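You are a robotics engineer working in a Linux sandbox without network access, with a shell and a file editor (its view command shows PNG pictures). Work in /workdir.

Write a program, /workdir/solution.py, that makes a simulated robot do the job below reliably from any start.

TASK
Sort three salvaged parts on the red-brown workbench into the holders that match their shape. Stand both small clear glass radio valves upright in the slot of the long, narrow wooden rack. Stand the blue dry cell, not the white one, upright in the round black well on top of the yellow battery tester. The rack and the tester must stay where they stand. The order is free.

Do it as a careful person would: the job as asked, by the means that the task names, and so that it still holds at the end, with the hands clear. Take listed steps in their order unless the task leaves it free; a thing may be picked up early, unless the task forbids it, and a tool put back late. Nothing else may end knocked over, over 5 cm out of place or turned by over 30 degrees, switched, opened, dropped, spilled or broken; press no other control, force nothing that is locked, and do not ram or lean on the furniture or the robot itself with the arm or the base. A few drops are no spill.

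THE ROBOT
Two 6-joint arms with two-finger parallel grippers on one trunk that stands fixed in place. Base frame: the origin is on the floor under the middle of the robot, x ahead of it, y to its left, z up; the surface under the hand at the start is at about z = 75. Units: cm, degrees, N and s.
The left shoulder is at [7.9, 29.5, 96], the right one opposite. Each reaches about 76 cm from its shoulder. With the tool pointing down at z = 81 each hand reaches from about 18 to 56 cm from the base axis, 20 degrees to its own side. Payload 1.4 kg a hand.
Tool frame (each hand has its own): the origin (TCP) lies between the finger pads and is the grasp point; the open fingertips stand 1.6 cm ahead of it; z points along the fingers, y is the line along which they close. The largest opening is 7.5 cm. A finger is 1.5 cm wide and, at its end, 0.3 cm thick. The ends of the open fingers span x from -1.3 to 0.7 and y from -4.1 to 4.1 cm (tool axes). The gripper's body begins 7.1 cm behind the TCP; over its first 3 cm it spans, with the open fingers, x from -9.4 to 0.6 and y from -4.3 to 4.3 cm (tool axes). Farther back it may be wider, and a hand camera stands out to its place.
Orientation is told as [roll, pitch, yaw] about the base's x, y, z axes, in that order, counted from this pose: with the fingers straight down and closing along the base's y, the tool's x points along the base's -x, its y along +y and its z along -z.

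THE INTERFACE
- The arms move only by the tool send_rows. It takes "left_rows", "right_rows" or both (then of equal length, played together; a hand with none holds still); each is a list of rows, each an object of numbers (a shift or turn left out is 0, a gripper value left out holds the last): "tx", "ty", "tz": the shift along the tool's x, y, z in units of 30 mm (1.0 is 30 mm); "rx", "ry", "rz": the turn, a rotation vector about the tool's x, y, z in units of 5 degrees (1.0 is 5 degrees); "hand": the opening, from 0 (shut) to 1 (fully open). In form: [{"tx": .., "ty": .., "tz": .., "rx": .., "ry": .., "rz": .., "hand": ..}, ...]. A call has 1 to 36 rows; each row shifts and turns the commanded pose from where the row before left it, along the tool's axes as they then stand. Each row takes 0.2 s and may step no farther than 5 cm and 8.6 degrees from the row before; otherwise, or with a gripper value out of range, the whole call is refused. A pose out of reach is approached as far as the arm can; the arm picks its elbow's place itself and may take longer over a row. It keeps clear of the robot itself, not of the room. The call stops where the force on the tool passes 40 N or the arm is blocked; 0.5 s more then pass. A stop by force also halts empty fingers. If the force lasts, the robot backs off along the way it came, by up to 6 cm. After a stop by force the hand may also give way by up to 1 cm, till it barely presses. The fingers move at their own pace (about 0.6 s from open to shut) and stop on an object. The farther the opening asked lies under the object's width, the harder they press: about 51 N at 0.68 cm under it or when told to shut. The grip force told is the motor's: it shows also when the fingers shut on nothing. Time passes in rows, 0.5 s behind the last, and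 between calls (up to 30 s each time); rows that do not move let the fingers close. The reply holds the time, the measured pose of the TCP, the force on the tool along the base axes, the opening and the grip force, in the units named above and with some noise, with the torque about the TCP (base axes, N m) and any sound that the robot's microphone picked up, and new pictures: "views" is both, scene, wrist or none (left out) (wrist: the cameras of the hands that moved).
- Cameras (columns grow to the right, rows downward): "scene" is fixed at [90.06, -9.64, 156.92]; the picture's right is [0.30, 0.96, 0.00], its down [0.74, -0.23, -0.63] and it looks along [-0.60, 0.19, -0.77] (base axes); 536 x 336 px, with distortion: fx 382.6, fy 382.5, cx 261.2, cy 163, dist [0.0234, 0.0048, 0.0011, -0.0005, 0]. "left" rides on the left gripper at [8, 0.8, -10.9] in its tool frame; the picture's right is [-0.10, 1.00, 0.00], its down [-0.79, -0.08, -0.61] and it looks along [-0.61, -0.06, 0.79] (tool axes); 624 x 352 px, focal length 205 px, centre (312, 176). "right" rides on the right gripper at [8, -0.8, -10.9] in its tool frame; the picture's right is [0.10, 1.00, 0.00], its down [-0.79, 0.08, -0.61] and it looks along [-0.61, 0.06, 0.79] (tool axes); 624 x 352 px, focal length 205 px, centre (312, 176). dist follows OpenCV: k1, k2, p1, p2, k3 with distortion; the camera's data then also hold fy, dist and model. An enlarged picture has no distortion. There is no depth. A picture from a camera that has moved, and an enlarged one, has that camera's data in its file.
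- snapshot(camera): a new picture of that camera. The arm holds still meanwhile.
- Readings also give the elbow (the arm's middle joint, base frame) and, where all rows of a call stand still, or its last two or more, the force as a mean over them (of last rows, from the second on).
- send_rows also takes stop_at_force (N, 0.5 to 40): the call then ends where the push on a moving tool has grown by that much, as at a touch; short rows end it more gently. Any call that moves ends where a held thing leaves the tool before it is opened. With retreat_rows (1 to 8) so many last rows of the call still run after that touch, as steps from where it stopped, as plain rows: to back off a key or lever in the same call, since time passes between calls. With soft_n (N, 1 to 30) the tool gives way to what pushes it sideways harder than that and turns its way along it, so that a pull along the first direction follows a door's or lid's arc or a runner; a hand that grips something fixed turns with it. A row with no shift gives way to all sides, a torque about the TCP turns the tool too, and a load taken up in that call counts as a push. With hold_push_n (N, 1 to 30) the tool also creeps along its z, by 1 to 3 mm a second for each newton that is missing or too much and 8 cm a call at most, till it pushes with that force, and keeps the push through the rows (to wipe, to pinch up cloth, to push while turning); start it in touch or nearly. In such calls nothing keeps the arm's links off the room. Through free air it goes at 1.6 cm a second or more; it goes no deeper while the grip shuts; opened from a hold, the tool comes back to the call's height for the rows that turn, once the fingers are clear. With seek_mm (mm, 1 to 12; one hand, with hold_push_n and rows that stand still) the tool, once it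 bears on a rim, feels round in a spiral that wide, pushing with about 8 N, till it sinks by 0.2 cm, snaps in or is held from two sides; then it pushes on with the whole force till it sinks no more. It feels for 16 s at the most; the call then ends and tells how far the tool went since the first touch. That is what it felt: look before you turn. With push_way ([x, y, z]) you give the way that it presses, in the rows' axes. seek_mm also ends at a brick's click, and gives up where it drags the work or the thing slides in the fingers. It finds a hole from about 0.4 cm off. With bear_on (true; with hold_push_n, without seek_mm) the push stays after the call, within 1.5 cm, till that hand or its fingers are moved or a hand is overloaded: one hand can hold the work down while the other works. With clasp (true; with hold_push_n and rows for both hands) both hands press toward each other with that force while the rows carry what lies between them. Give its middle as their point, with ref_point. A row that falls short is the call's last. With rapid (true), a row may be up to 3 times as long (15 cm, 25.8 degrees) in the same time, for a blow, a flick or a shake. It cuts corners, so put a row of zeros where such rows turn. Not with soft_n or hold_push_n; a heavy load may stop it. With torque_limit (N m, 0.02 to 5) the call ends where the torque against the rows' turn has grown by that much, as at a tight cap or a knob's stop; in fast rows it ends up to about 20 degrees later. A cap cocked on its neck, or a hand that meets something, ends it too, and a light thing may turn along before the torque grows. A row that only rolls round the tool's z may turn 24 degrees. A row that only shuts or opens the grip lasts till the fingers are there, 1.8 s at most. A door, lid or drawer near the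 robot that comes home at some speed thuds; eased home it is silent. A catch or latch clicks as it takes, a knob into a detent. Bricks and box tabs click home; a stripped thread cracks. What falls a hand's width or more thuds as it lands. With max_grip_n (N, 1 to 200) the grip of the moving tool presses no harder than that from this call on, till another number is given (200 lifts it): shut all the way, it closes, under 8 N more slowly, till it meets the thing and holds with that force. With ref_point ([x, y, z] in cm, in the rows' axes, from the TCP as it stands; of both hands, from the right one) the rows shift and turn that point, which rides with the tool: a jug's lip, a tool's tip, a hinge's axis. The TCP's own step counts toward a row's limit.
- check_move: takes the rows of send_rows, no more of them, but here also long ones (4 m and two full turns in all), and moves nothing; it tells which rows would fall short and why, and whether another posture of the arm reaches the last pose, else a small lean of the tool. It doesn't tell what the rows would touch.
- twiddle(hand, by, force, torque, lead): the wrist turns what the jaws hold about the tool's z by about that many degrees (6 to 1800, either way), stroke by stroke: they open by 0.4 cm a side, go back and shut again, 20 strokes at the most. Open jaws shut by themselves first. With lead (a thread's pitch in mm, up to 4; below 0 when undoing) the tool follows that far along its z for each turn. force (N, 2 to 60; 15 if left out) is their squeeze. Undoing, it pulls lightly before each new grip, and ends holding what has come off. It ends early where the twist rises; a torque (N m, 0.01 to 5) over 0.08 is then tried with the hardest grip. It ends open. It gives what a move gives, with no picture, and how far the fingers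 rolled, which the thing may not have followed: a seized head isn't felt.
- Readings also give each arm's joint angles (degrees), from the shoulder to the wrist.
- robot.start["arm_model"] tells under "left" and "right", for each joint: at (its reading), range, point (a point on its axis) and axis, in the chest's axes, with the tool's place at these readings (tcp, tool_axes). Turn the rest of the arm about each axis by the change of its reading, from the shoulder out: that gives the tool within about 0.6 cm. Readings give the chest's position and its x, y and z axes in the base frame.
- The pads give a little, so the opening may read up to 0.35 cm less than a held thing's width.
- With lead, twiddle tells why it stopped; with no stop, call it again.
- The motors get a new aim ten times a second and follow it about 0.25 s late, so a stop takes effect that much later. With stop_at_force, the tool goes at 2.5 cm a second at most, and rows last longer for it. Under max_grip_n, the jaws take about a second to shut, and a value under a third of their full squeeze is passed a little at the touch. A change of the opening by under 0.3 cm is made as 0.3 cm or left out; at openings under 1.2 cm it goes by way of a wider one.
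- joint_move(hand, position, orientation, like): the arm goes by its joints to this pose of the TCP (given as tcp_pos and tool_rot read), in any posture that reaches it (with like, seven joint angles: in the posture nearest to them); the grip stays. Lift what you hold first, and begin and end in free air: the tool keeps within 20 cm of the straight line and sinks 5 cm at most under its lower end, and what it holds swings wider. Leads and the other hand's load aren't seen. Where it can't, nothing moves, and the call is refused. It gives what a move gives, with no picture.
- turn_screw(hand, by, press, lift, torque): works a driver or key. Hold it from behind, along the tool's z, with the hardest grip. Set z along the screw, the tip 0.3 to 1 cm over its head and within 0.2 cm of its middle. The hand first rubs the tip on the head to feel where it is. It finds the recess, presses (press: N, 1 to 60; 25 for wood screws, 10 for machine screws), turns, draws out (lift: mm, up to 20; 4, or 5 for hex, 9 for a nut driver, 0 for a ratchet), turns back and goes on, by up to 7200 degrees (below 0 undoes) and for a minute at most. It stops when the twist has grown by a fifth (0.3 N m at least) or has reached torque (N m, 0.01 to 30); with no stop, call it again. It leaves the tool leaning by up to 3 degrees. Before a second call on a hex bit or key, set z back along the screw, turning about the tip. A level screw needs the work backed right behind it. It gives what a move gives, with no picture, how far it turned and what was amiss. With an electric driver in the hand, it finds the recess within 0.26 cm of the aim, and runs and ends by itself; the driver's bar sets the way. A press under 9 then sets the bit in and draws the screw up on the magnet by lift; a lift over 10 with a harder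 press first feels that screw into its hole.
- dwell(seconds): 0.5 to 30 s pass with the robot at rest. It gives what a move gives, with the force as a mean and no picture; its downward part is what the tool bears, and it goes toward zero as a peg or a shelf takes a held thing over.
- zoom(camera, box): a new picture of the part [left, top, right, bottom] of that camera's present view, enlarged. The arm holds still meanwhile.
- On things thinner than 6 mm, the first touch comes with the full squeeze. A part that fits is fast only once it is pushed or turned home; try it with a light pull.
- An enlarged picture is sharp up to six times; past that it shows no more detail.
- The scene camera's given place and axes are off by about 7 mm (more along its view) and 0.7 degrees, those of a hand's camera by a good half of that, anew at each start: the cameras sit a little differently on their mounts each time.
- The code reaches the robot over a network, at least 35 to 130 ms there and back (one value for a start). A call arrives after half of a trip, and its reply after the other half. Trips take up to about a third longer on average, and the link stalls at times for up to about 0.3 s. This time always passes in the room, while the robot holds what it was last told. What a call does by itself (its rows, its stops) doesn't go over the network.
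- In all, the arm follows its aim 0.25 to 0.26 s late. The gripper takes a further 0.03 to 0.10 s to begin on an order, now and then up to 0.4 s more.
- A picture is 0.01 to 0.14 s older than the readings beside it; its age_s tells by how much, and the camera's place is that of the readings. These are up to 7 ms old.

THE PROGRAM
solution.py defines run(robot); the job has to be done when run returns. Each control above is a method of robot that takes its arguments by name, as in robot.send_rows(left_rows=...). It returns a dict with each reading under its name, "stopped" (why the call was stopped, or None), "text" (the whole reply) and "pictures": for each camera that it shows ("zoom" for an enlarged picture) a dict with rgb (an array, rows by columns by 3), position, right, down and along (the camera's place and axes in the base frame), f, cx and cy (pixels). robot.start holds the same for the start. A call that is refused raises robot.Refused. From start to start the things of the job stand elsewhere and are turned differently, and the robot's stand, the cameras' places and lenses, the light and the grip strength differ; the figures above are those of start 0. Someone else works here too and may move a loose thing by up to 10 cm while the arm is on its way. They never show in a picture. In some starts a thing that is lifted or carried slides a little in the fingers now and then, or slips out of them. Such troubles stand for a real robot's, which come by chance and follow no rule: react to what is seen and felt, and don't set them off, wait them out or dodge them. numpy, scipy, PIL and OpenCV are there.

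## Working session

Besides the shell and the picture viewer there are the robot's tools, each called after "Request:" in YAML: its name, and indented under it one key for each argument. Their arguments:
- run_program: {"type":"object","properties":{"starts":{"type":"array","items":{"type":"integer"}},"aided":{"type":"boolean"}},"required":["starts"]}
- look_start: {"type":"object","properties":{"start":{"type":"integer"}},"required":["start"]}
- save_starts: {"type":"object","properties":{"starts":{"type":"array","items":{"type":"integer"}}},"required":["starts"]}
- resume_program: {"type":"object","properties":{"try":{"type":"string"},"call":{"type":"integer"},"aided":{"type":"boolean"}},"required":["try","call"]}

Start 0 reads:
time: 0.0
left_tcp_pos: [32.5, 22.35, 99.91]
left_tool_rot: [-0.6, -0.2, 0.0]
left_force: [0.0, -0.3, 0.5]
left_ft_torque: [0.0, 0.02, -0.01]
left_grip_width: 7.49
left_finger_force: 0.1
left_joint angles: [13.7, 9.9, 0.0, 89.4, 80.3, 89.5, 13.7]
left_elbow: [12.4, 28.38, 121.99]
right_tcp_pos: [31.4, -10.94, 96.18]
right_tool_rot: [0.6, 0.1, 0.1]
right_force: [-0.8, 0.1, 0.0]
right_ft_torque: [-0.04, 0.01, 0.0]
right_grip_width: 7.49
right_finger_force: 0.1
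right_joint angles: [32.4, 17.8, 0.0, 88.1, 73.9, 89.5, 32.3]
right_elbow: [14.51, -24.6, 121.1]
chest position: [-0.0, -0.0, 96.0]
chest axes: [[1.0, 0.0, 0.0], [0.0, 1.0, 0.0], [0.0, 0.0, 1.0]]
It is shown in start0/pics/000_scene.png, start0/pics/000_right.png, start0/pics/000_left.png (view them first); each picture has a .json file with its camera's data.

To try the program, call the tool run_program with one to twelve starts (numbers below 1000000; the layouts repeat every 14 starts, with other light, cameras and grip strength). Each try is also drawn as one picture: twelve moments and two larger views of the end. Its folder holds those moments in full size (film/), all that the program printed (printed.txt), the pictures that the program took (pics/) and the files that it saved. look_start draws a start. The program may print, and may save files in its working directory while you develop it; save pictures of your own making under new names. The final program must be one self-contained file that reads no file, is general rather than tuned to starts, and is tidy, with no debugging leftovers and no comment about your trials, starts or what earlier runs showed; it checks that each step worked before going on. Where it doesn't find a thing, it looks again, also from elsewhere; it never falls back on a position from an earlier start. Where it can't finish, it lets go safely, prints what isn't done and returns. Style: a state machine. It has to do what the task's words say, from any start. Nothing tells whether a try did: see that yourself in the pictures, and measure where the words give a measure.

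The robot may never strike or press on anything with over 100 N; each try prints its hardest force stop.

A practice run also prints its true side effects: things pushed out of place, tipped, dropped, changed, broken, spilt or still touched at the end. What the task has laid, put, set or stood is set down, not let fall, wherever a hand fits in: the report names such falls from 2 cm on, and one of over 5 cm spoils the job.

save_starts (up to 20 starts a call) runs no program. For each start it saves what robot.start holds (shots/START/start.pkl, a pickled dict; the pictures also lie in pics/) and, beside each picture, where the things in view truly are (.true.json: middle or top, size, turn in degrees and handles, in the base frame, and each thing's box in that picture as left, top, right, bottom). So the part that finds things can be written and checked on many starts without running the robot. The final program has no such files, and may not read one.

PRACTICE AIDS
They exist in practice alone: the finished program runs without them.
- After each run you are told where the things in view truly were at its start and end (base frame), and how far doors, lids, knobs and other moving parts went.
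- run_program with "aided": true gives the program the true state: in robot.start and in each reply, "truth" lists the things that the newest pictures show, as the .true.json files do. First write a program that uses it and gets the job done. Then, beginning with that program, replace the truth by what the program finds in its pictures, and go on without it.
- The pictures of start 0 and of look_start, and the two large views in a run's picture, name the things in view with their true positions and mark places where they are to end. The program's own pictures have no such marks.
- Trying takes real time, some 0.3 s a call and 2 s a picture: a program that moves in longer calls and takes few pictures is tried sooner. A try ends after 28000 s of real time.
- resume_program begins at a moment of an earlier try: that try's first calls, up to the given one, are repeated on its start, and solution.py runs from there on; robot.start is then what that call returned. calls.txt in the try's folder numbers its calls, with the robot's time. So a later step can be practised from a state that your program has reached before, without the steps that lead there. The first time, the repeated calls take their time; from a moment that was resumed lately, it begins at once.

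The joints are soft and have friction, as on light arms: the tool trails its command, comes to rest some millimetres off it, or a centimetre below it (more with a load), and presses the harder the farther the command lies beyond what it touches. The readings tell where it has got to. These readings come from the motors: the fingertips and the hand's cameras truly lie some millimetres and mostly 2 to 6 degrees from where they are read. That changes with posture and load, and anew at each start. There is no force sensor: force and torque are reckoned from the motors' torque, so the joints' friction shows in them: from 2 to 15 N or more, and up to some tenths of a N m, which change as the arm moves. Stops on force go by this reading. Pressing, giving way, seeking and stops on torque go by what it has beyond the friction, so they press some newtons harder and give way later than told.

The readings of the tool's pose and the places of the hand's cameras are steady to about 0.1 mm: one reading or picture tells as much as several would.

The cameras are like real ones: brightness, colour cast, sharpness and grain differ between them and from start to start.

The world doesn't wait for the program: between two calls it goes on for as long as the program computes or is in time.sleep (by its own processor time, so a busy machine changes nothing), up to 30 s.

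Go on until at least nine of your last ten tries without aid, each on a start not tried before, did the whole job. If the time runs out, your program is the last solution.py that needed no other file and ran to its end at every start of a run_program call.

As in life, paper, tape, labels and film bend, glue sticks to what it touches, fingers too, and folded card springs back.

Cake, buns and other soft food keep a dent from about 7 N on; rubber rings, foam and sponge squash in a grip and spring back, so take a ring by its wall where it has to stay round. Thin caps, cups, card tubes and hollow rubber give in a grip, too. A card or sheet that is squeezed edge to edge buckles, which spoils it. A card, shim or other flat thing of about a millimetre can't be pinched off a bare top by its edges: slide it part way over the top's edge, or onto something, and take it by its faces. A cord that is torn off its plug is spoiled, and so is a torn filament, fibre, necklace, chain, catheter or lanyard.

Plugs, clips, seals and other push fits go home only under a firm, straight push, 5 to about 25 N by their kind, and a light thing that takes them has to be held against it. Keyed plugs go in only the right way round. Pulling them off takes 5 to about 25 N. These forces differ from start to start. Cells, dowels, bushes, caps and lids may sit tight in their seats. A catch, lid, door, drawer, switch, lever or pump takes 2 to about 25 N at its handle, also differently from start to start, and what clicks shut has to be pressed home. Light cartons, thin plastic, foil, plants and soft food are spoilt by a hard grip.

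```bash
cd /workdir; ls -laR . | head -50; cat start0/pics/*.json; nproc; free -g; python3 -c "import cv2, scipy, numpy; print(cv2.__version__, scipy.__version__, numpy.__version__)"; python3 --version; pip list 2>/dev/null
```

```text
.:
total 16
drwxr-xr-x  4 agent agent 4096 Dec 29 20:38 .
drwxr-xr-x 22 root  root  4096 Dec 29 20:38 ..
drwxr-xr-x  2 agent agent 4096 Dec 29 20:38 pics
drwxr-xr-x  3 agent agent 4096 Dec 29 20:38 start0

./pics:
total 8
drwxr-xr-x 2 agent agent 4096 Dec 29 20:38 .
drwxr-xr-x 4 agent agent 4096 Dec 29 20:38 ..

./start0:
total 12
drwxr-xr-x 3 agent agent 4096 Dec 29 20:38 .
drwxr-xr-x 4 agent agent 4096 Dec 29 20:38 ..
drwxr-xr-x 2 agent agent 4096 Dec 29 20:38 pics

./start0/pics:
total 1096
drwxr-xr-x 2 agent agent   4096 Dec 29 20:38 .
drwxr-xr-x 3 agent agent   4096 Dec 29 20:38 ..
-rw-r--r-- 1 agent agent    196 Jan  1  1970 000_left.json
-rw-r--r-- 1 agent agent 362137 Jan  1  1970 000_left.png
-rw-r--r-- 1 agent agent    195 Jan  1  1970 000_right.json
-rw-r--r-- 1 agent agent 392608 Jan  1  1970 000_right.png
-rw-r--r-- 1 agent agent    272 Jan  1  1970 000_scene.json
-rw-r--r-- 1 agent agent 342223 Jan  1  1970 000_scene.png
{"position": [24.4, 23.2, 110.95], "right": [0.0978, 0.9952, -0.0088], "down": [0.7847, -0.0717, 0.6158], "along": [0.6122, -0.0671, -0.7878], "f": 205.4, "cx": 312.0, "cy": 176.0, "age_s": 0.029}{"position": [23.42, -11.86, 107.17], "right": [-0.0987, 0.9951, 0.0104], "down": [0.7878, 0.0717, 0.6117], "along": [0.608, 0.0685, -0.791], "f": 205.4, "cx": 312.0, "cy": 176.0, "age_s": 0.039}{"position": [90.06, -9.64, 156.92], "right": [0.2952, 0.9554, 0.0], "down": [0.7404, -0.2288, -0.632], "along": [-0.6039, 0.1866, -0.7749], "f": 382.6, "cx": 261.2, "cy": 163.0, "fy": 382.5, "dist": [0.0234, 0.0048, 0.0011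, -0.0005, 0], "model": "radial", "age_s": 0.095}2
               total        used        free      shared  buff/cache   available
Mem:               3           0           3           0           0           3
Swap:              0           0           0
4.12.0 1.16.1 2.3.5
Python 3.13.15
```

View /workdir/start0/pics/000_scene.png

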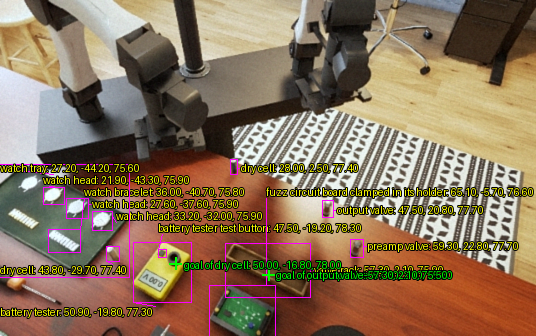

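View /workdir/start0/pics/000_right.png

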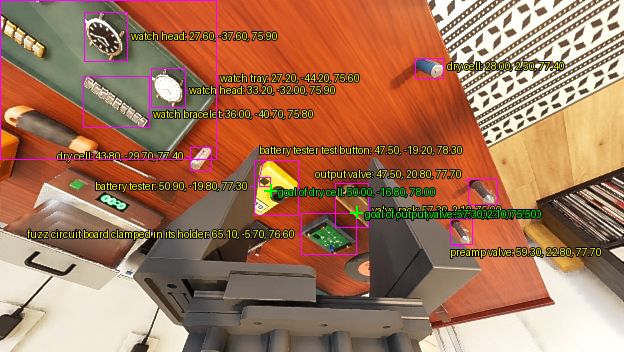

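View /workdir/start0/pics/000_left.png

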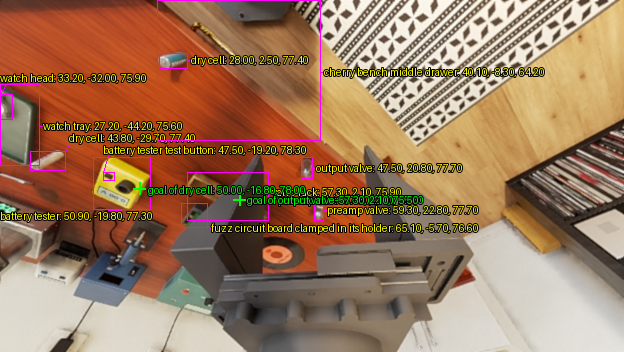

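Request:
save_starts:
  starts: [0,1,2,3,4,5,6,7,8,9,10,11,12,13,14,15,16,17,18,19]

```text
shots/0: start.pkl, pics/000_scene.true.json, pics/000_right.true.json, pics/000_left.true.json
shots/1: start.pkl, pics/000_scene.true.json, pics/000_right.true.json, pics/000_left.true.json
shots/2: start.pkl, pics/000_scene.true.json, pics/000_right.true.json, pics/000_left.true.json
shots/3: start.pkl, pics/000_scene.true.json, pics/000_right.true.json, pics/000_left.true.json
shots/4: start.pkl, pics/000_scene.true.json, pics/000_right.true.json, pics/000_left.true.json
shots/5: start.pkl, pics/000_scene.true.json, pics/000_right.true.json, pics/000_left.true.json
shots/6: start.pkl, pics/000_scene.true.json, pics/000_right.true.json, pics/000_left.true.json
shots/7: start.pkl, pics/000_scene.true.json, pics/000_right.true.json, pics/000_left.true.json
shots/8: start.pkl, pics/000_scene.true.json, pics/000_right.true.json, pics/000_left.true.json
shots/9: start.pkl, pics/000_scene.true.json, pics/000_right.true.json, pics/000_left.true.json
shots/10: start.pkl, pics/000_scene.true.json, pics/000_right.true.json, pics/000_left.true.json
shots/11: start.pkl, pics/000_scene.true.json, pics/000_right.true.json, pics/000_left.true.json
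shots/12: start.pkl, pics/000_scene.true.json, pics/000_right.true.json, pics/000_left.true.json
shots/13: start.pkl, pics/000_scene.true.json, pics/000_right.true.json, pics/000_left.true.json
shots/14: start.pkl, pics/000_scene.true.json, pics/000_right.true.json, pics/000_left.true.json
shots/15: start.pkl, pics/000_scene.true.json, pics/000_right.true.json, pics/000_left.true.json
shots/16: start.pkl, pics/000_scene.true.json, pics/000_right.true.json, pics/000_left.true.json
shots/17: start.pkl, pics/000_scene.true.json, pics/000_right.true.json, pics/000_left.true.json
shots/18: start.pkl, pics/000_scene.true.json, pics/000_right.true.json, pics/000_left.true.json
shots/19: start.pkl, pics/000_scene.true.json, pics/000_right.true.json, pics/000_left.true.json
```

```bash
cd /workdir; ls shots/0/pics; cat shots/0/pics/000_scene.true.json; echo; python3 -c "
import pickle
d=pickle.load(open('shots/0/start.pkl','rb'))
for k,v in d.items():
    if k=='pictures':
        for c,p in v.items(): print(c,{a:(b if a!='rgb' else b.shape) for a,b in p.items()})
    else: print(k,repr(v))
"
```

```text
000_left.json
000_left.png
000_left.true.json
000_right.json
000_right.png
000_right.true.json
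000_scene.json
000_scene.png
000_scene.true.json
{"time_s": 0.0, "things": [{"name": "preamp valve", "centre": [59.3, 22.8, 77.7], "size": [2.1, 2.1, 5.5], "yaw": -111.0, "tilt": 0, "foot_top_z": [75.0, 80.5], "box": [350, 239, 363, 257]}, {"name": "valve rack", "top": [57.3, 2.1, 75.5], "size": [17.8, 2.8], "yaw": 45.0}, {"name": "output valve", "centre": [47.5, 20.8, 77.7], "size": [2.1, 2.1, 5.5], "yaw": -166.0, "tilt": 0, "foot_top_z": [75.0, 80.5], "box": [322, 200, 333, 217]}, {"name": "dry cell", "centre": [28.0, 2.5, 77.4], "size": [1.4, 1.4, 4.9], "yaw": -133.0, "tilt": 0, "foot_top_z": [75.0, 79.9], "box": [230, 159, 237, 174]}, {"name": "battery tester well", "top": [50.0, -16.8, 78.0], "size": [1.8, 1.8], "yaw": -135.0}, {"name": "battery tester test button", "centre": [47.5, -19.2, 78.3], "handles": [[47.5, -19.2, 78.5]], "moves": "slides", "axis": [0.0, 0.0, -1.0], "now": -0.0, "shut_open": [0.0, 0.2], "box": [158, 249, 166, 257]}, {"name": "battery tester", "centre": [50.9, -19.8, 77.3], "size": [7.5, 11.0, 4.6], "yaw": -135.0, "tilt": 0, "foot_top_z": [75.0, 79.6], "box": [133, 242, 191, 302]}, {"name": "watch head", "centre": [33.2, -32.0, 75.9], "size": [3.8, 4.8, 0.9], "yaw": -124.0, "tilt": 0, "foot_top_z": [75.5, 76.4], "box": [92, 211, 112, 230]}, {"name": "dry cell", "centre": [43.8, -29.7, 77.4], "size": [1.4, 1.4, 4.9], "yaw": -15.0, "tilt": 0, "foot_top_z": [75.0, 79.9], "box": [106, 246, 119, 261]}, {"name": "cherry bench middle drawer", "centre": [40.1, -8.3, 64.2], "handles": [[26.5, 5.3, 66.5]], "moves": "slides", "axis": [-0.71, 0.71, 0.0], "now": 0.0, "shut_open": [0.0, 32.0]}, {"name": "watch head", "centre": [27.6, -37.6, 75.9], "size": [3.8, 4.8, 0.9], "yaw": -135.0, "tilt": 0, "foot_top_z": [75.5, 76.4], "box": [66, 198, 88, 218]}, {"name":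 "valve rack", "centre": [57.3, 2.1, 75.9], "size": [19.0, 4.0, 1.8], "yaw": 45.0, "tilt": 0, "foot_top_z": [75.0, 76.8], "box": [225, 243, 310, 297]}, {"name": "watch bracelet", "centre": [36.0, -40.7, 75.8], "size": [2.0, 8.4, 0.6], "yaw": -47.0, "tilt": 0, "foot_top_z": [75.5, 76.1], "box": [48, 229, 80, 252]}, {"name": "watch head", "centre": [21.9, -43.3, 75.9], "size": [3.8, 4.8, 0.9], "yaw": -124.0, "tilt": 0, "foot_top_z": [75.5, 76.4], "box": [43, 187, 64, 204]}, {"name": "watch tray", "centre": [27.2, -44.2, 75.6], "size": [36.0, 17.0, 1.2], "yaw": -135.0, "tilt": 0, "foot_top_z": [75.0, 76.2], "box": [-23, 164, 129, 277]}, {"name": "fuzz circuit board clamped in its holder", "centre": [65.1, -5.7, 76.6], "size": [11.0, 8.0, 3.2], "yaw": -135.0, "tilt": 0, "foot_top_z": [75.0, 78.2], "box": [209, 285, 275, 337]}]}
stopped None
text 'time: 0.0\nleft_tcp_pos: [32.5, 22.35, 99.91]\nleft_tool_rot: [-0.6, -0.2, 0.0]\nleft_force: [0.0, -0.3, 0.5]\nleft_ft_torque: [0.0, 0.02, -0.01]\nleft_grip_width: 7.49\nleft_finger_force: 0.1\nleft_joint angles: [13.7, 9.9, 0.0, 89.4, 80.3, 89.5, 13.7]\nleft_elbow: [12.4, 28.38, 121.99]\nright_tcp_pos: [31.4, -10.94, 96.18]\nright_tool_rot: [0.6, 0.1, 0.1]\nright_force: [-0.8, 0.1, 0.0]\nright_ft_torque: [-0.04, 0.01, 0.0]\nright_grip_width: 7.49\nright_finger_force: 0.1\nright_joint angles: [32.4, 17.8, 0.0, 88.1, 73.9, 89.5, 32.3]\nright_elbow: [14.51, -24.6, 121.1]\nchest position: [-0.0, -0.0, 96.0]\nchest axes: [[1.0, 0.0, 0.0], [0.0, 1.0, 0.0], [0.0, 0.0, 1.0]]'
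time 0.0
left_tcp_pos [32.5, 22.35, 99.91]
left_tool_rot [-0.6, -0.2, 0.0]
left_force [0.0, -0.3, 0.5]
left_ft_torque [0.0, 0.02, -0.01]
left_grip_width 7.49
left_finger_force 0.1
left_joint angles [13.7, 9.9, 0.0, 89.4, 80.3, 89.5, 13.7]
left_elbow [12.4, 28.38, 121.99]
right_tcp_pos [31.4, -10.94, 96.18]
right_tool_rot [0.6, 0.1, 0.1]
right_force [-0.8, 0.1, 0.0]
right_ft_torque [-0.04, 0.01, 0.0]
right_grip_width 7.49
right_finger_force 0.1
right_joint angles [32.4, 17.8, 0.0, 88.1, 73.9, 89.5, 32.3]
right_elbow [14.51, -24.6, 121.1]
chest position [-0.0, -0.0, 96.0]
chest axes [[1.0, 0.0, 0.0], [0.0, 1.0, 0.0], [0.0, 0.0, 1.0]]
scene {'position': array([ 90.06,  -9.64, 156.92]), 'right': array([0.2952, 0.9554, 0.    ]), 'down': array([ 0.7404, -0.2288, -0.632 ]), 'along': array([-0.6039,  0.1866, -0.7749]), 'f': 382.6, 'cx': 261.2, 'cy': 163.0, 'fy': 382.5, 'dist': array([ 0.0234,  0.0048,  0.0011, -0.0005,  0.    ]), 'model': 'radial', 'age_s': 0.095, 'rgb': (336, 536, 3)}
right {'position': array([ 23.42, -11.86, 107.17]), 'right': array([-0.0987,  0.9951,  0.0104]), 'down': array([0.7878, 0.0717, 0.6117]), 'along': array([ 0.608 ,  0.0685, -0.791 ]), 'f': 205.4, 'cx': 312.0, 'cy': 176.0, 'age_s': 0.039, 'rgb': (352, 624, 3)}
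left {'position': array([ 24.4 ,  23.2 , 110.95]), 'right': array([ 0.0978,  0.9952, -0.0088]), 'down': array([ 0.7847, -0.0717,  0.6158]), 'along': array([ 0.6122, -0.0671, -0.7878]), 'f': 205.4, 'cx': 312.0, 'cy': 176.0, 'age_s': 0.029, 'rgb': (352, 624, 3)}
arm_model {'left': {'at': [13.67, 9.95, 0.0, 89.4, 80.32, 89.51, 13.68], 'range': [[-148.0, 173.0], [-88.0, 118.0], [0.0, 0.0], [2.0, 175.0], [-88.0, 88.0], [2.0, 178.0], [-118.0, 118.0]], 'point': [[6.0, 30.0, -4.09], [7.94, 29.52, 0.0], [7.94, 29.52, 0.0], [12.37, 28.45, 26.0], [36.81, 22.5, 27.94], [40.69, 21.56, 20.57], [36.87, 22.46, 17.01]], 'axis': [[0.0, 0.0, -1.0], [0.2363, 0.9717, 0.0], [0.0, 0.0, 0.0], [0.2363, 0.9717, 0.0], [0.2363, 0.9717, 0.0], [0.9717, -0.2363, 0.0058], [-0.0036, 0.0096, 0.9999]], 'slides': [False, False, False, False, False, False, False], 'tcp': [32.51, 22.34, 3.9], 'tool_axes': [[-1.0, -0.0002, -0.0036], [-0.0002, 1.0, -0.0096], [0.0036, -0.0096, -0.9999]]}, 'right': {'at': [32.39, 17.82, 0.0, 88.06, 73.91, 89.48, 32.31], 'range': [[-148.0, 173.0], [-88.0, 118.0], [0.0, 0.0], [2.0, 175.0], [-88.0, 88.0], [2.0, 178.0], [-118.0, 118.0]], 'point': [[6.0, -30.0, -4.09], [7.69, -28.93, 0.0], [7.69, -28.93, 0.0], [14.51, -24.6, 25.13], [35.8, -11.1, 24.2], [39.16, -8.97, 16.82], [35.81, -11.05, 13.27]], 'axis': [[0.0, 0.0, 1.0], [-0.5356, 0.8445, 0.0], [0.0, 0.0, 0.0], [-0.5356, 0.8445, 0.0], [-0.5356, 0.8445, 0.0], [-0.8445, -0.5356, -0.0038], [-0.0017, 0.0097, -1.0]], 'slides': [False, False, False, False, False, False, False], 'tcp': [31.39, -10.93, 0.18], 'tool_axes': [[-1.0, -0.0014, 0.0017], [-0.0014, 1.0, 0.0097], [-0.0017, 0.0097, -1.0]]}}
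```

```bash
cd /workdir; mkdir -p dev; cat > dev/mont.py <<'E'
import pickle, numpy as np, cv2, json
for g in range(4):
    ims=[]
    for s in range(g*4,min(g*4+4,20)):
        d=pickle.load(open(f'shots/{s}/start.pkl','rb'))
        im=cv2.resize(d['pictures']['scene']['rgb'],None,fx=1.8,fy=1.8,interpolation=cv2.INTER_CUBIC)[:,:,::-1].copy()
        cv2.putText(im,str(s),(10,30),0,1,(0,255,0),2)
        ims.append(im)
    cv2.imwrite(f'dev/m{g}.png',np.vstack([np.hstack(ims[:2]),np.hstack(ims[2:])]))
for s in range(20):
    d=pickle.load(open(f'shots/{s}/start.pkl','rb'))
    print('---',s,'cam',d['pictures']['scene']['position'],d['pictures']['scene']['f'],d['pictures']['scene']['rgb'].shape,'L',d['left_tcp_pos'],'R',d['right_tcp_pos'])
    seen={}
    for c in ['scene','left','right']:
        for t in json.load(open(f'shots/{s}/pics/000_{c}.true.json'))['things']:
            p=t.get('centre',t.get('top'))
            seen.setdefault((t['name'],tuple(p)),[t,[]])[1].append(c[0])
    for (n,p),(t,c) in sorted(seen.items()):
        if any(k in n for k in['valve','cell','tester']): print('  ',n,p,t.get('size'),t.get('yaw'),t.get('tilt'),''.join(c))
    print('   others:',sorted(set(n for n,p in seen if not any(k in n for k in['valve','cell','tester']))))
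E
python3 dev/mont.py
```

```text
--- 0 cam [ 90.06  -9.64 156.92] 382.6 (336, 536, 3) L [32.5, 22.35, 99.91] R [31.4, -10.94, 96.18]
   battery tester (50.9, -19.8, 77.3) [7.5, 11.0, 4.6] -135.0 0 slr
   battery tester test button (47.5, -19.2, 78.3) None None None slr
   battery tester well (50.0, -16.8, 78.0) [1.8, 1.8] -135.0 None slr
   dry cell (28.0, 2.5, 77.4) [1.4, 1.4, 4.9] -133.0 0 slr
   dry cell (43.8, -29.7, 77.4) [1.4, 1.4, 4.9] -15.0 0 slr
   output valve (47.5, 20.8, 77.7) [2.1, 2.1, 5.5] -166.0 0 slr
   preamp valve (59.3, 22.8, 77.7) [2.1, 2.1, 5.5] -111.0 0 slr
   valve rack (57.3, 2.1, 75.5) [17.8, 2.8] 45.0 None slr
   valve rack (57.3, 2.1, 75.9) [19.0, 4.0, 1.8] 45.0 0 slr
   others: ['cherry bench middle drawer', 'fuzz circuit board clamped in its holder', 'watch bracelet', 'watch head', 'watch tray']
--- 1 cam [ 65.06 -45.67 149.33] 421.3 (336, 536, 3) L [31.36, 11.45, 100.17] R [30.22, -13.87, 96.13]
   battery tester (54.5, -16.2, 77.3) [7.5, 11.0, 4.6] -135.0 0 slr
   battery tester test button (51.1, -15.7, 78.3) None None None slr
   battery tester well (53.5, -13.2, 78.0) [1.8, 1.8] -135.0 None slr
   dry cell (39.5, -9.6, 77.4) [1.4, 1.4, 4.9] 6.0 0 slr
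   dry cell (47.4, -26.1, 77.4) [1.4, 1.4, 4.9] -15.0 0 slr
   output valve (44.8, 1.1, 77.7) [2.1, 2.1, 5.5] -174.0 0 slr
   preamp valve (47.1, 19.5, 77.7) [2.1, 2.1, 5.5] 53.0 0 slr
   valve rack (60.8, 5.7, 75.5) [17.8, 2.8] 45.0 None slr
   valve rack (60.8, 5.7, 75.9) [19.0, 4.0, 1.8] 45.0 0 slr
   others: ['cherry bench middle drawer', 'watch bracelet', 'watch head', 'watch tray']
--- 2 cam [ 76.29  26.32 150.99] 435.1 (336, 536, 3) L [25.97, 8.77, 100.88] R [30.03, -14.47, 96.16]
   battery tester (47.4, -23.3, 77.3) [7.5, 11.0, 4.6] -135.0 0 slr
   battery tester test button (44.0, -22.8, 78.3) None None None slr
   battery tester well (46.5, -20.3, 78.0) [1.8, 1.8] -135.0 None slr
   dry cell (32.1, -5.4, 77.4) [1.4, 1.4, 4.9] 150.0 0 slr
   dry cell (40.3, -33.2, 77.4) [1.4, 1.4, 4.9] -15.0 0 slr
   output valve (38.7, -2.2, 77.7) [2.1, 2.1, 5.5] -111.0 0 slr
   preamp valve (49.5, 2.0, 77.7) [2.1, 2.1, 5.5] -95.0 0 slr
   valve rack (53.7, -1.4, 75.5) [17.8, 2.8] 45.0 None slr
   valve rack (53.7, -1.4, 75.9) [19.0, 4.0, 1.8] 45.0 0 slr
   others: ['cherry bench middle drawer', 'fuzz circuit board clamped in its holder', 'watch bracelet', 'watch head', 'watch tray']
--- 3 cam [ 65.21  59.65 150.46] 456.8 (336, 536, 3) L [26.21, 46.58, 95.91] R [30.23, -14.08, 96.15]
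   battery tester (54.4, -16.3, 77.3) [7.5, 11.0, 4.6] -135.0 0 slr
   battery tester test button (51.1, -15.7, 78.3) None None None slr
   battery tester well (53.5, -13.2, 78.0) [1.8, 1.8] -135.0 None slr
   dry cell (42.4, -9.9, 77.4) [1.4, 1.4, 4.9] -45.0 0 slr
   dry cell (47.4, -26.2, 77.4) [1.4, 1.4, 4.9] -15.0 0 slr
   output valve (48.1, 5.4, 77.7) [2.1, 2.1, 5.5] 52.0 0 slr
   preamp valve (52.5, 13.8, 77.7) [2.1, 2.1, 5.5] 145.0 0 slr
   valve rack (60.8, 5.7, 75.5) [17.8, 2.8] 45.0 None slr
   others: ['cherry bench middle drawer', 'cross screwdriver', 'watch bracelet', 'watch head', 'watch tray']
--- 4 cam [ 95.83  54.34 133.21] 393.4 (336, 536, 3) L [25.42, 47.22, 96.06] R [31.74, -10.49, 98.43]
   battery tester (54.5, -16.2, 77.3) [7.5, 11.0, 4.6] -135.0 0 slr
   battery tester test button (51.1, -15.7, 78.3) None None None slr
   battery tester well (53.5, -13.2, 78.0) [1.8, 1.8] -135.0 None slr
   dry cell (41.7, -13.1, 77.4) [1.4, 1.4, 4.9] 148.0 0 slr
   dry cell (47.4, -26.1, 77.4) [1.4, 1.4, 4.9] -15.0 0 slr
   output valve (46.6, 17.8, 77.7) [2.1, 2.1, 5.5] -124.0 0 slr
   preamp valve (71.3, 16.6, 77.7) [2.1, 2.1, 5.5] 28.0 0 slr
   valve rack (60.8, 5.7, 75.5) [17.8, 2.8] 45.0 None slr
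   valve rack (60.8, 5.7, 75.9) [19.0, 4.0, 1.8] 45.0 0 slr
   others: ['cherry bench middle drawer', 'watch bracelet', 'watch head', 'watch tray']
--- 5 cam [ 80.02 -37.77 146.96] 434.2 (336, 536, 3) L [24.4, 48.3, 100.61] R [26.09, -7.68, 99.13]
   battery tester (58.0, -12.7, 77.3) [7.5, 11.0, 4.6] -135.0 0 slr
   battery tester test button (54.6, -12.1, 78.3) None None None slr
   battery tester well (57.1, -9.7, 78.0) [1.8, 1.8] -135.0 None slr
   dry cell (39.9, -10.4, 77.4) [1.4, 1.4, 4.9] 134.0 0 slr
   dry cell (50.9, -22.6, 77.4) [1.4, 1.4, 4.9] -15.0 0 slr
   output valve (55.4, 16.0, 77.7) [2.1, 2.1, 5.5] 161.0 0 slr
   preamp valve (55.5, 24.1, 77.7) [2.1, 2.1, 5.5] 40.0 0 slr
   valve rack (64.3, 9.2, 75.5) [17.8, 2.8] 45.0 None slr
   others: ['cherry bench middle drawer', 'watch bracelet', 'watch head', 'watch tray']
--- 6 cam [ 94.   -37.73 134.95] 440.5 (336, 536, 3) L [27.84, 43.7, 99.1] R [30.37, -13.8, 96.2]
   battery tester (50.9, -26.9, 77.3) [7.5, 11.0, 4.6] -135.0 0 slr
   battery tester test button (47.5, -26.3, 78.3) None None None slr
   battery tester well (50.0, -23.8, 78.0) [1.8, 1.8] -135.0 None slr
   dry cell (43.8, -36.8, 77.4) [1.4, 1.4, 4.9] -15.0 0 slr
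   dry cell (48.2, -15.0, 77.4) [1.4, 1.4, 4.9] -40.0 0 slr
   output valve (46.1, 5.2, 77.7) [2.1, 2.1, 5.5] 105.0 0 slr
   preamp valve (49.4, 9.4, 77.7) [2.1, 2.1, 5.5] -169.0 0 slr
   valve rack (57.3, -4.9, 75.5) [17.8, 2.8] 45.0 None slr
   valve rack (57.3, -4.9, 75.9) [19.0, 4.0, 1.8] 45.0 0 slr
   others: ['cherry bench middle drawer', 'fuzz circuit board clamped in its holder', 'watch bracelet', 'watch head', 'watch tray']
--- 7 cam [ 93.93  44.93 132.66] 439.9 (336, 536, 3) L [25.84, 47.02, 96.1] R [25.43, -9.58, 100.98]
   battery tester (47.4, -23.3, 77.3) [7.5, 11.0, 4.6] -135.0 0 slr
   battery tester test button (44.0, -22.8, 78.3) None None None slr
   battery tester well (46.5, -20.3, 78.0) [1.8, 1.8] -135.0 None slr
   dry cell (33.2, -2.7, 77.4) [1.4, 1.4, 4.9] 91.0 0 slr
   dry cell (40.3, -33.2, 77.4) [1.4, 1.4, 4.9] -15.0 0 slr
   output valve (47.1, 10.5, 77.7) [2.1, 2.1, 5.5] 91.0 0 slr
   preamp valve (54.2, 19.7, 77.7) [2.1, 2.1, 5.5] -76.0 0 slr
   valve rack (53.7, -1.4, 75.5) [17.8, 2.8] 45.0 None slr
   valve rack (53.7, -1.4, 75.9) [19.0, 4.0, 1.8] 45.0 0 slr
   others: ['cherry bench middle drawer', 'fuzz circuit board clamped in its holder', 'watch bracelet', 'watch head']
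--- 8 cam [ 81.84  38.81 154.88] 456.8 (336, 536, 3) L [26.36, 46.09, 96.04] R [31.32, -11.35, 96.18]
   battery tester (54.4, -23.3, 77.3) [7.5, 11.0, 4.6] -135.0 0 slr
   battery tester test button (51.1, -22.8, 78.3) None None None slr
   battery tester well (53.5, -20.3, 78.0) [1.8, 1.8] -135.0 None slr
   dry cell (47.4, -33.2, 77.4) [1.4, 1.4, 4.9] -15.0 0 slr
   dry cell (51.1, -3.8, 77.4) [1.4, 1.4, 4.9] 50.0 0 slr
   output valve (52.8, 16.0, 77.7) [2.1, 2.1, 5.5] -179.0 0 slr
   preamp valve (53.2, 7.1, 77.7) [2.1, 2.1, 5.5] 116.0 0 slr
   valve rack (60.8, -1.4, 75.5) [17.8, 2.8] 45.0 None slr
   valve rack (60.8, -1.4, 75.9) [19.0, 4.0, 1.8] 45.0 0 slr
   others: ['cherry bench middle drawer', 'fuzz circuit board clamped in its holder', 'watch bracelet', 'watch head', 'watch tray']
--- 9 cam [103.11 -25.79 134.05] 394.9 (336, 536, 3) L [29.86, 14.67, 101.74] R [30.12, -14.27, 96.13]
   battery tester well (66.3, 7.6, 78.0) [1.8, 1.8] -45.0 None slr
   dry cell (64.3, -13.4, 77.4) [1.4, 1.4, 4.9] 94.0 0 slr
   output valve (35.9, -5.4, 77.7) [2.1, 2.1, 5.5] -8.0 0 slr
   preamp valve (32.5, 7.1, 77.7) [2.1, 2.1, 5.5] 131.0 0 slr
   valve rack (47.4, 14.8, 75.5) [17.8, 2.8] 135.0 None slr
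   valve rack (47.4, 14.8, 75.9) [19.0, 4.0, 1.8] 135.0 0 slr
   others: ['cherry bench middle drawer', 'fuzz circuit board clamped in its holder', 'record cleaner fluid pump', 'single record']
--- 10 cam [ 67.75  45.97 161.15] 443.7 (336, 536, 3) L [26.43, 46.46, 101.77] R [30.07, -14.56, 96.13]
   battery tester (54.4, -23.3, 77.3) [7.5, 11.0, 4.6] -135.0 0 slr
   battery tester test button (51.1, -22.8, 78.3) None None None slr
   battery tester well (53.5, -20.3, 78.0) [1.8, 1.8] -135.0 None slr
   dry cell (37.1, -5.7, 77.4) [1.4, 1.4, 4.9] 12.0 0 slr
   dry cell (47.4, -33.2, 77.4) [1.4, 1.4, 4.9] -15.0 0 slr
   output valve (50.1, 7.2, 77.7) [2.1, 2.1, 5.5] -27.0 0 slr
   preamp valve (57.9, 19.6, 77.7) [2.1, 2.1, 5.5] -162.0 0 slr
   valve rack (60.8, -1.4, 75.5) [17.8, 2.8] 45.0 None slr
   valve rack (60.8, -1.4, 75.9) [19.0, 4.0, 1.8] 45.0 0 slr
   others: ['cherry bench middle drawer', 'watch bracelet', 'watch head', 'watch tray']
--- 11 cam [ 57.04 -57.12 135.05] 452.6 (336, 536, 3) L [34.62, 18.96, 96.22] R [30.98, -12.12, 98.52]
   battery tester (54.4, -16.3, 77.3) [7.5, 11.0, 4.6] -135.0 0 slr
   battery tester test button (51.1, -15.7, 78.3) None None None slr
   battery tester well (53.5, -13.2, 78.0) [1.8, 1.8] -135.0 None slr
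   dry cell (47.4, -26.2, 77.4) [1.4, 1.4, 4.9] -15.0 0 slr
   dry cell (52.3, 5.7, 77.4) [1.4, 1.4, 4.9] 71.0 0 slr
   output valve (54.7, 11.6, 77.7) [2.1, 2.1, 5.5] 82.0 0 slr
   preamp valve (68.8, 16.6, 77.7) [2.1, 2.1, 5.5] -16.0 0 slr
   valve rack (60.8, 5.7, 75.5) [17.8, 2.8] 45.0 None slr
   valve rack (60.8, 5.7, 75.9) [19.0, 4.0, 1.8] 45.0 0 slr
   others: ['cherry bench middle drawer', 'watch bracelet', 'watch head', 'watch tray']
--- 12 cam [104.57 -25.03 144.88] 456.8 (336, 536, 3) L [30.05, 14.66, 96.14] R [30.3, -13.99, 96.2]
   battery tester (58.0, -19.8, 77.3) [7.5, 11.0, 4.6] -135.0 0 slr
   battery tester test button (54.6, -19.2, 78.3) None None None slr
   battery tester well (57.1, -16.8, 78.0) [1.8, 1.8] -135.0 None slr
   dry cell (33.3, -7.1, 77.4) [1.4, 1.4, 4.9] -135.0 0 slr
   dry cell (50.9, -29.7, 77.4) [1.4, 1.4, 4.9] -15.0 0 slr
   output valve (48.6, 6.9, 77.7) [2.1, 2.1, 5.5] 96.0 0 slr
   preamp valve (71.6, 13.8, 77.7) [2.1, 2.1, 5.5] -67.0 0 slr
   valve rack (64.3, 2.1, 75.5) [17.8, 2.8] 45.0 None slr
   others: ['cherry bench middle drawer', 'watch bracelet', 'watch head', 'watch tray']
--- 13 cam [ 72.94  66.16 135.9 ] 456.8 (336, 536, 3) L [28.39, 43.58, 95.93] R [35.29, -17.43, 96.15]
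   battery tester (50.9, -26.9, 77.3) [7.5, 11.0, 4.6] -135.0 0 slr
   battery tester test button (47.5, -26.3, 78.3) None None None slr
   battery tester well (50.0, -23.8, 78.0) [1.8, 1.8] -135.0 None slr
   dry cell (43.8, -36.8, 77.4) [1.4, 1.4, 4.9] -15.0 0 slr
   dry cell (46.8, -8.5, 77.4) [1.4, 1.4, 4.9] 41.0 0 slr
   output valve (43.2, -11.0, 77.7) [2.1, 2.1, 5.5] -93.0 0 slr
   preamp valve (67.8, 11.0, 77.7) [2.1, 2.1, 5.5] 37.0 0 slr
   valve rack (57.3, -4.9, 75.5) [17.8, 2.8] 45.0 None slr
   valve rack (57.3, -4.9, 75.9) [19.0, 4.0, 1.8] 45.0 0 slr
   others: ['cherry bench middle drawer', 'fuzz circuit board clamped in its holder', 'watch bracelet', 'watch head', 'watch tray']
--- 14 cam [105.51  -7.91 141.34] 404.1 (336, 536, 3) L [28.51, 17.32, 100.16] R [31.52, -10.57, 96.18]
   battery tester (50.9, -19.8, 77.3) [7.5, 11.0, 4.6] -135.0 0 slr
   battery tester test button (47.5, -19.2, 78.3) None None None slr
   battery tester well (50.0, -16.8, 78.0) [1.8, 1.8] -135.0 None slr
   dry cell (28.0, 2.5, 77.4) [1.4, 1.4, 4.9] -133.0 0 slr
   dry cell (43.8, -29.7, 77.4) [1.4, 1.4, 4.9] -15.0 0 slr
   output valve (47.5, 20.8, 77.7) [2.1, 2.1, 5.5] -166.0 0 slr
   preamp valve (59.3, 22.8, 77.7) [2.1, 2.1, 5.5] -111.0 0 slr
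   valve rack (57.3, 2.1, 75.5) [17.8, 2.8] 45.0 None slr
   valve rack (57.3, 2.1, 75.9) [19.0, 4.0, 1.8] 45.0 0 slr
   others: ['cherry bench middle drawer', 'fuzz circuit board clamped in its holder', 'watch bracelet', 'watch head', 'watch tray']
--- 15 cam [ 50.94 -45.18 154.37] 441.3 (336, 536, 3) L [31.41, 11.32, 99.21] R [30.7, -12.67, 96.13]
   battery tester (54.4, -16.3, 77.3) [7.5, 11.0, 4.6] -135.0 0 slr
   battery tester test button (51.1, -15.7, 78.3) None None None slr
   battery tester well (53.5, -13.2, 78.0) [1.8, 1.8] -135.0 None slr
   dry cell (39.5, -9.6, 77.4) [1.4, 1.4, 4.9] 6.0 0 slr
   dry cell (47.4, -26.2, 77.4) [1.4, 1.4, 4.9] -15.0 0 slr
   output valve (44.8, 1.1, 77.7) [2.1, 2.1, 5.5] -174.0 0 slr
   preamp valve (47.1, 19.5, 77.7) [2.1, 2.1, 5.5] 53.0 0 slr
   valve rack (60.8, 5.7, 75.5) [17.8, 2.8] 45.0 None slr
   valve rack (60.8, 5.7, 75.9) [19.0, 4.0, 1.8] 45.0 0 slr
   others: ['cherry bench middle drawer', 'watch bracelet', 'watch head', 'watch tray']
--- 16 cam [ 92.49  29.9  133.13] 411.6 (336, 536, 3) L [31.11, 12.4, 96.12] R [34.36, -19.22, 96.14]
   battery tester (47.4, -23.3, 77.3) [7.5, 11.0, 4.6] -135.0 0 slr
   battery tester test button (44.0, -22.8, 78.3) None None None slr
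   battery tester well (46.5, -20.3, 78.0) [1.8, 1.8] -135.0 None slr
   dry cell (32.1, -5.4, 77.4) [1.4, 1.4, 4.9] 150.0 0 slr
   dry cell (40.3, -33.2, 77.4) [1.4, 1.4, 4.9] -15.0 0 slr
   output valve (38.7, -2.2, 77.7) [2.1, 2.1, 5.5] -111.0 0 slr
   preamp valve (49.5, 2.0, 77.7) [2.1, 2.1, 5.5] -95.0 0 slr
   valve rack (53.7, -1.4, 75.5) [17.8, 2.8] 45.0 None slr
   valve rack (53.7, -1.4, 75.9) [19.0, 4.0, 1.8] 45.0 0 slr
   others: ['cherry bench middle drawer', 'fuzz circuit board clamped in its holder', 'watch bracelet', 'watch head', 'watch tray']
--- 17 cam [ 78.8   59.17 141.1 ] 450.6 (336, 536, 3) L [26.07, 46.44, 95.95] R [31.4, -10.98, 96.14]
   battery tester (54.4, -16.3, 77.3) [7.5, 11.0, 4.6] -135.0 0 slr
   battery tester test button (51.1, -15.7, 78.3) None None None slr
   battery tester well (53.5, -13.2, 78.0) [1.8, 1.8] -135.0 None slr
   dry cell (42.4, -9.9, 77.4) [1.4, 1.4, 4.9] -45.0 0 slr
   dry cell (47.4, -26.2, 77.4) [1.4, 1.4, 4.9] -15.0 0 slr
   output valve (48.1, 5.4, 77.7) [2.1, 2.1, 5.5] 52.0 0 slr
   preamp valve (52.5, 13.8, 77.7) [2.1, 2.1, 5.5] 145.0 0 slr
   valve rack (60.8, 5.7, 75.5) [17.8, 2.8] 45.0 None slr
   valve rack (60.8, 5.7, 75.9) [19.0, 4.0, 1.8] 45.0 0 slr
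   others: ['cherry bench middle drawer', 'watch bracelet', 'watch head', 'watch tray']
--- 18 cam [ 54.71 -48.28 152.25] 456.8 (336, 536, 3) L [35.16, 17.87, 96.2] R [26.08, -7.68, 100.02]
   battery tester (54.5, -16.2, 77.3) [7.5, 11.0, 4.6] -135.0 0 slr
   battery tester test button (51.1, -15.7, 78.3) None None None slr
   battery tester well (53.5, -13.2, 78.0) [1.8, 1.8] -135.0 None slr
   dry cell (41.7, -13.1, 77.4) [1.4, 1.4, 4.9] 148.0 0 slr
   dry cell (47.4, -26.1, 77.4) [1.4, 1.4, 4.9] -15.0 0 slr
   output valve (46.6, 17.8, 77.7) [2.1, 2.1, 5.5] -124.0 0 slr
   preamp valve (71.3, 16.6, 77.7) [2.1, 2.1, 5.5] 28.0 0 slr
   valve rack (60.8, 5.7, 75.5) [17.8, 2.8] 45.0 None slr
   valve rack (60.8, 5.7, 75.9) [19.0, 4.0, 1.8] 45.0 0 slr
   others: ['cherry bench middle drawer', 'fuzz circuit board clamped in its holder', 'watch bracelet', 'watch head', 'watch tray']
--- 19 cam [ 83.52  35.31 158.69] 345.6 (336, 536, 3) L [24.42, 48.53, 95.99] R [26.53, -6.52, 96.17]
   battery tester (58.0, -12.7, 77.3) [7.5, 11.0, 4.6] -135.0 0 slr
   battery tester test button (54.6, -12.2, 78.3) None None None slr
   battery tester well (57.1, -9.7, 78.0) [1.8, 1.8] -135.0 None slr
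   dry cell (39.9, -10.5, 77.4) [1.4, 1.4, 4.9] 134.0 0 slr
   dry cell (50.9, -22.6, 77.4) [1.4, 1.4, 4.9] -15.0 0 slr
   output valve (55.4, 16.0, 77.7) [2.1, 2.1, 5.5] 161.0 0 slr
   preamp valve (55.5, 24.1, 77.7) [2.1, 2.1, 5.5] 40.0 0 slr
   valve rack (64.3, 9.2, 75.5) [17.8, 2.8] 45.0 None slr
   others: ['cherry bench middle drawer', 'watch bracelet', 'watch head', 'watch tray']
```

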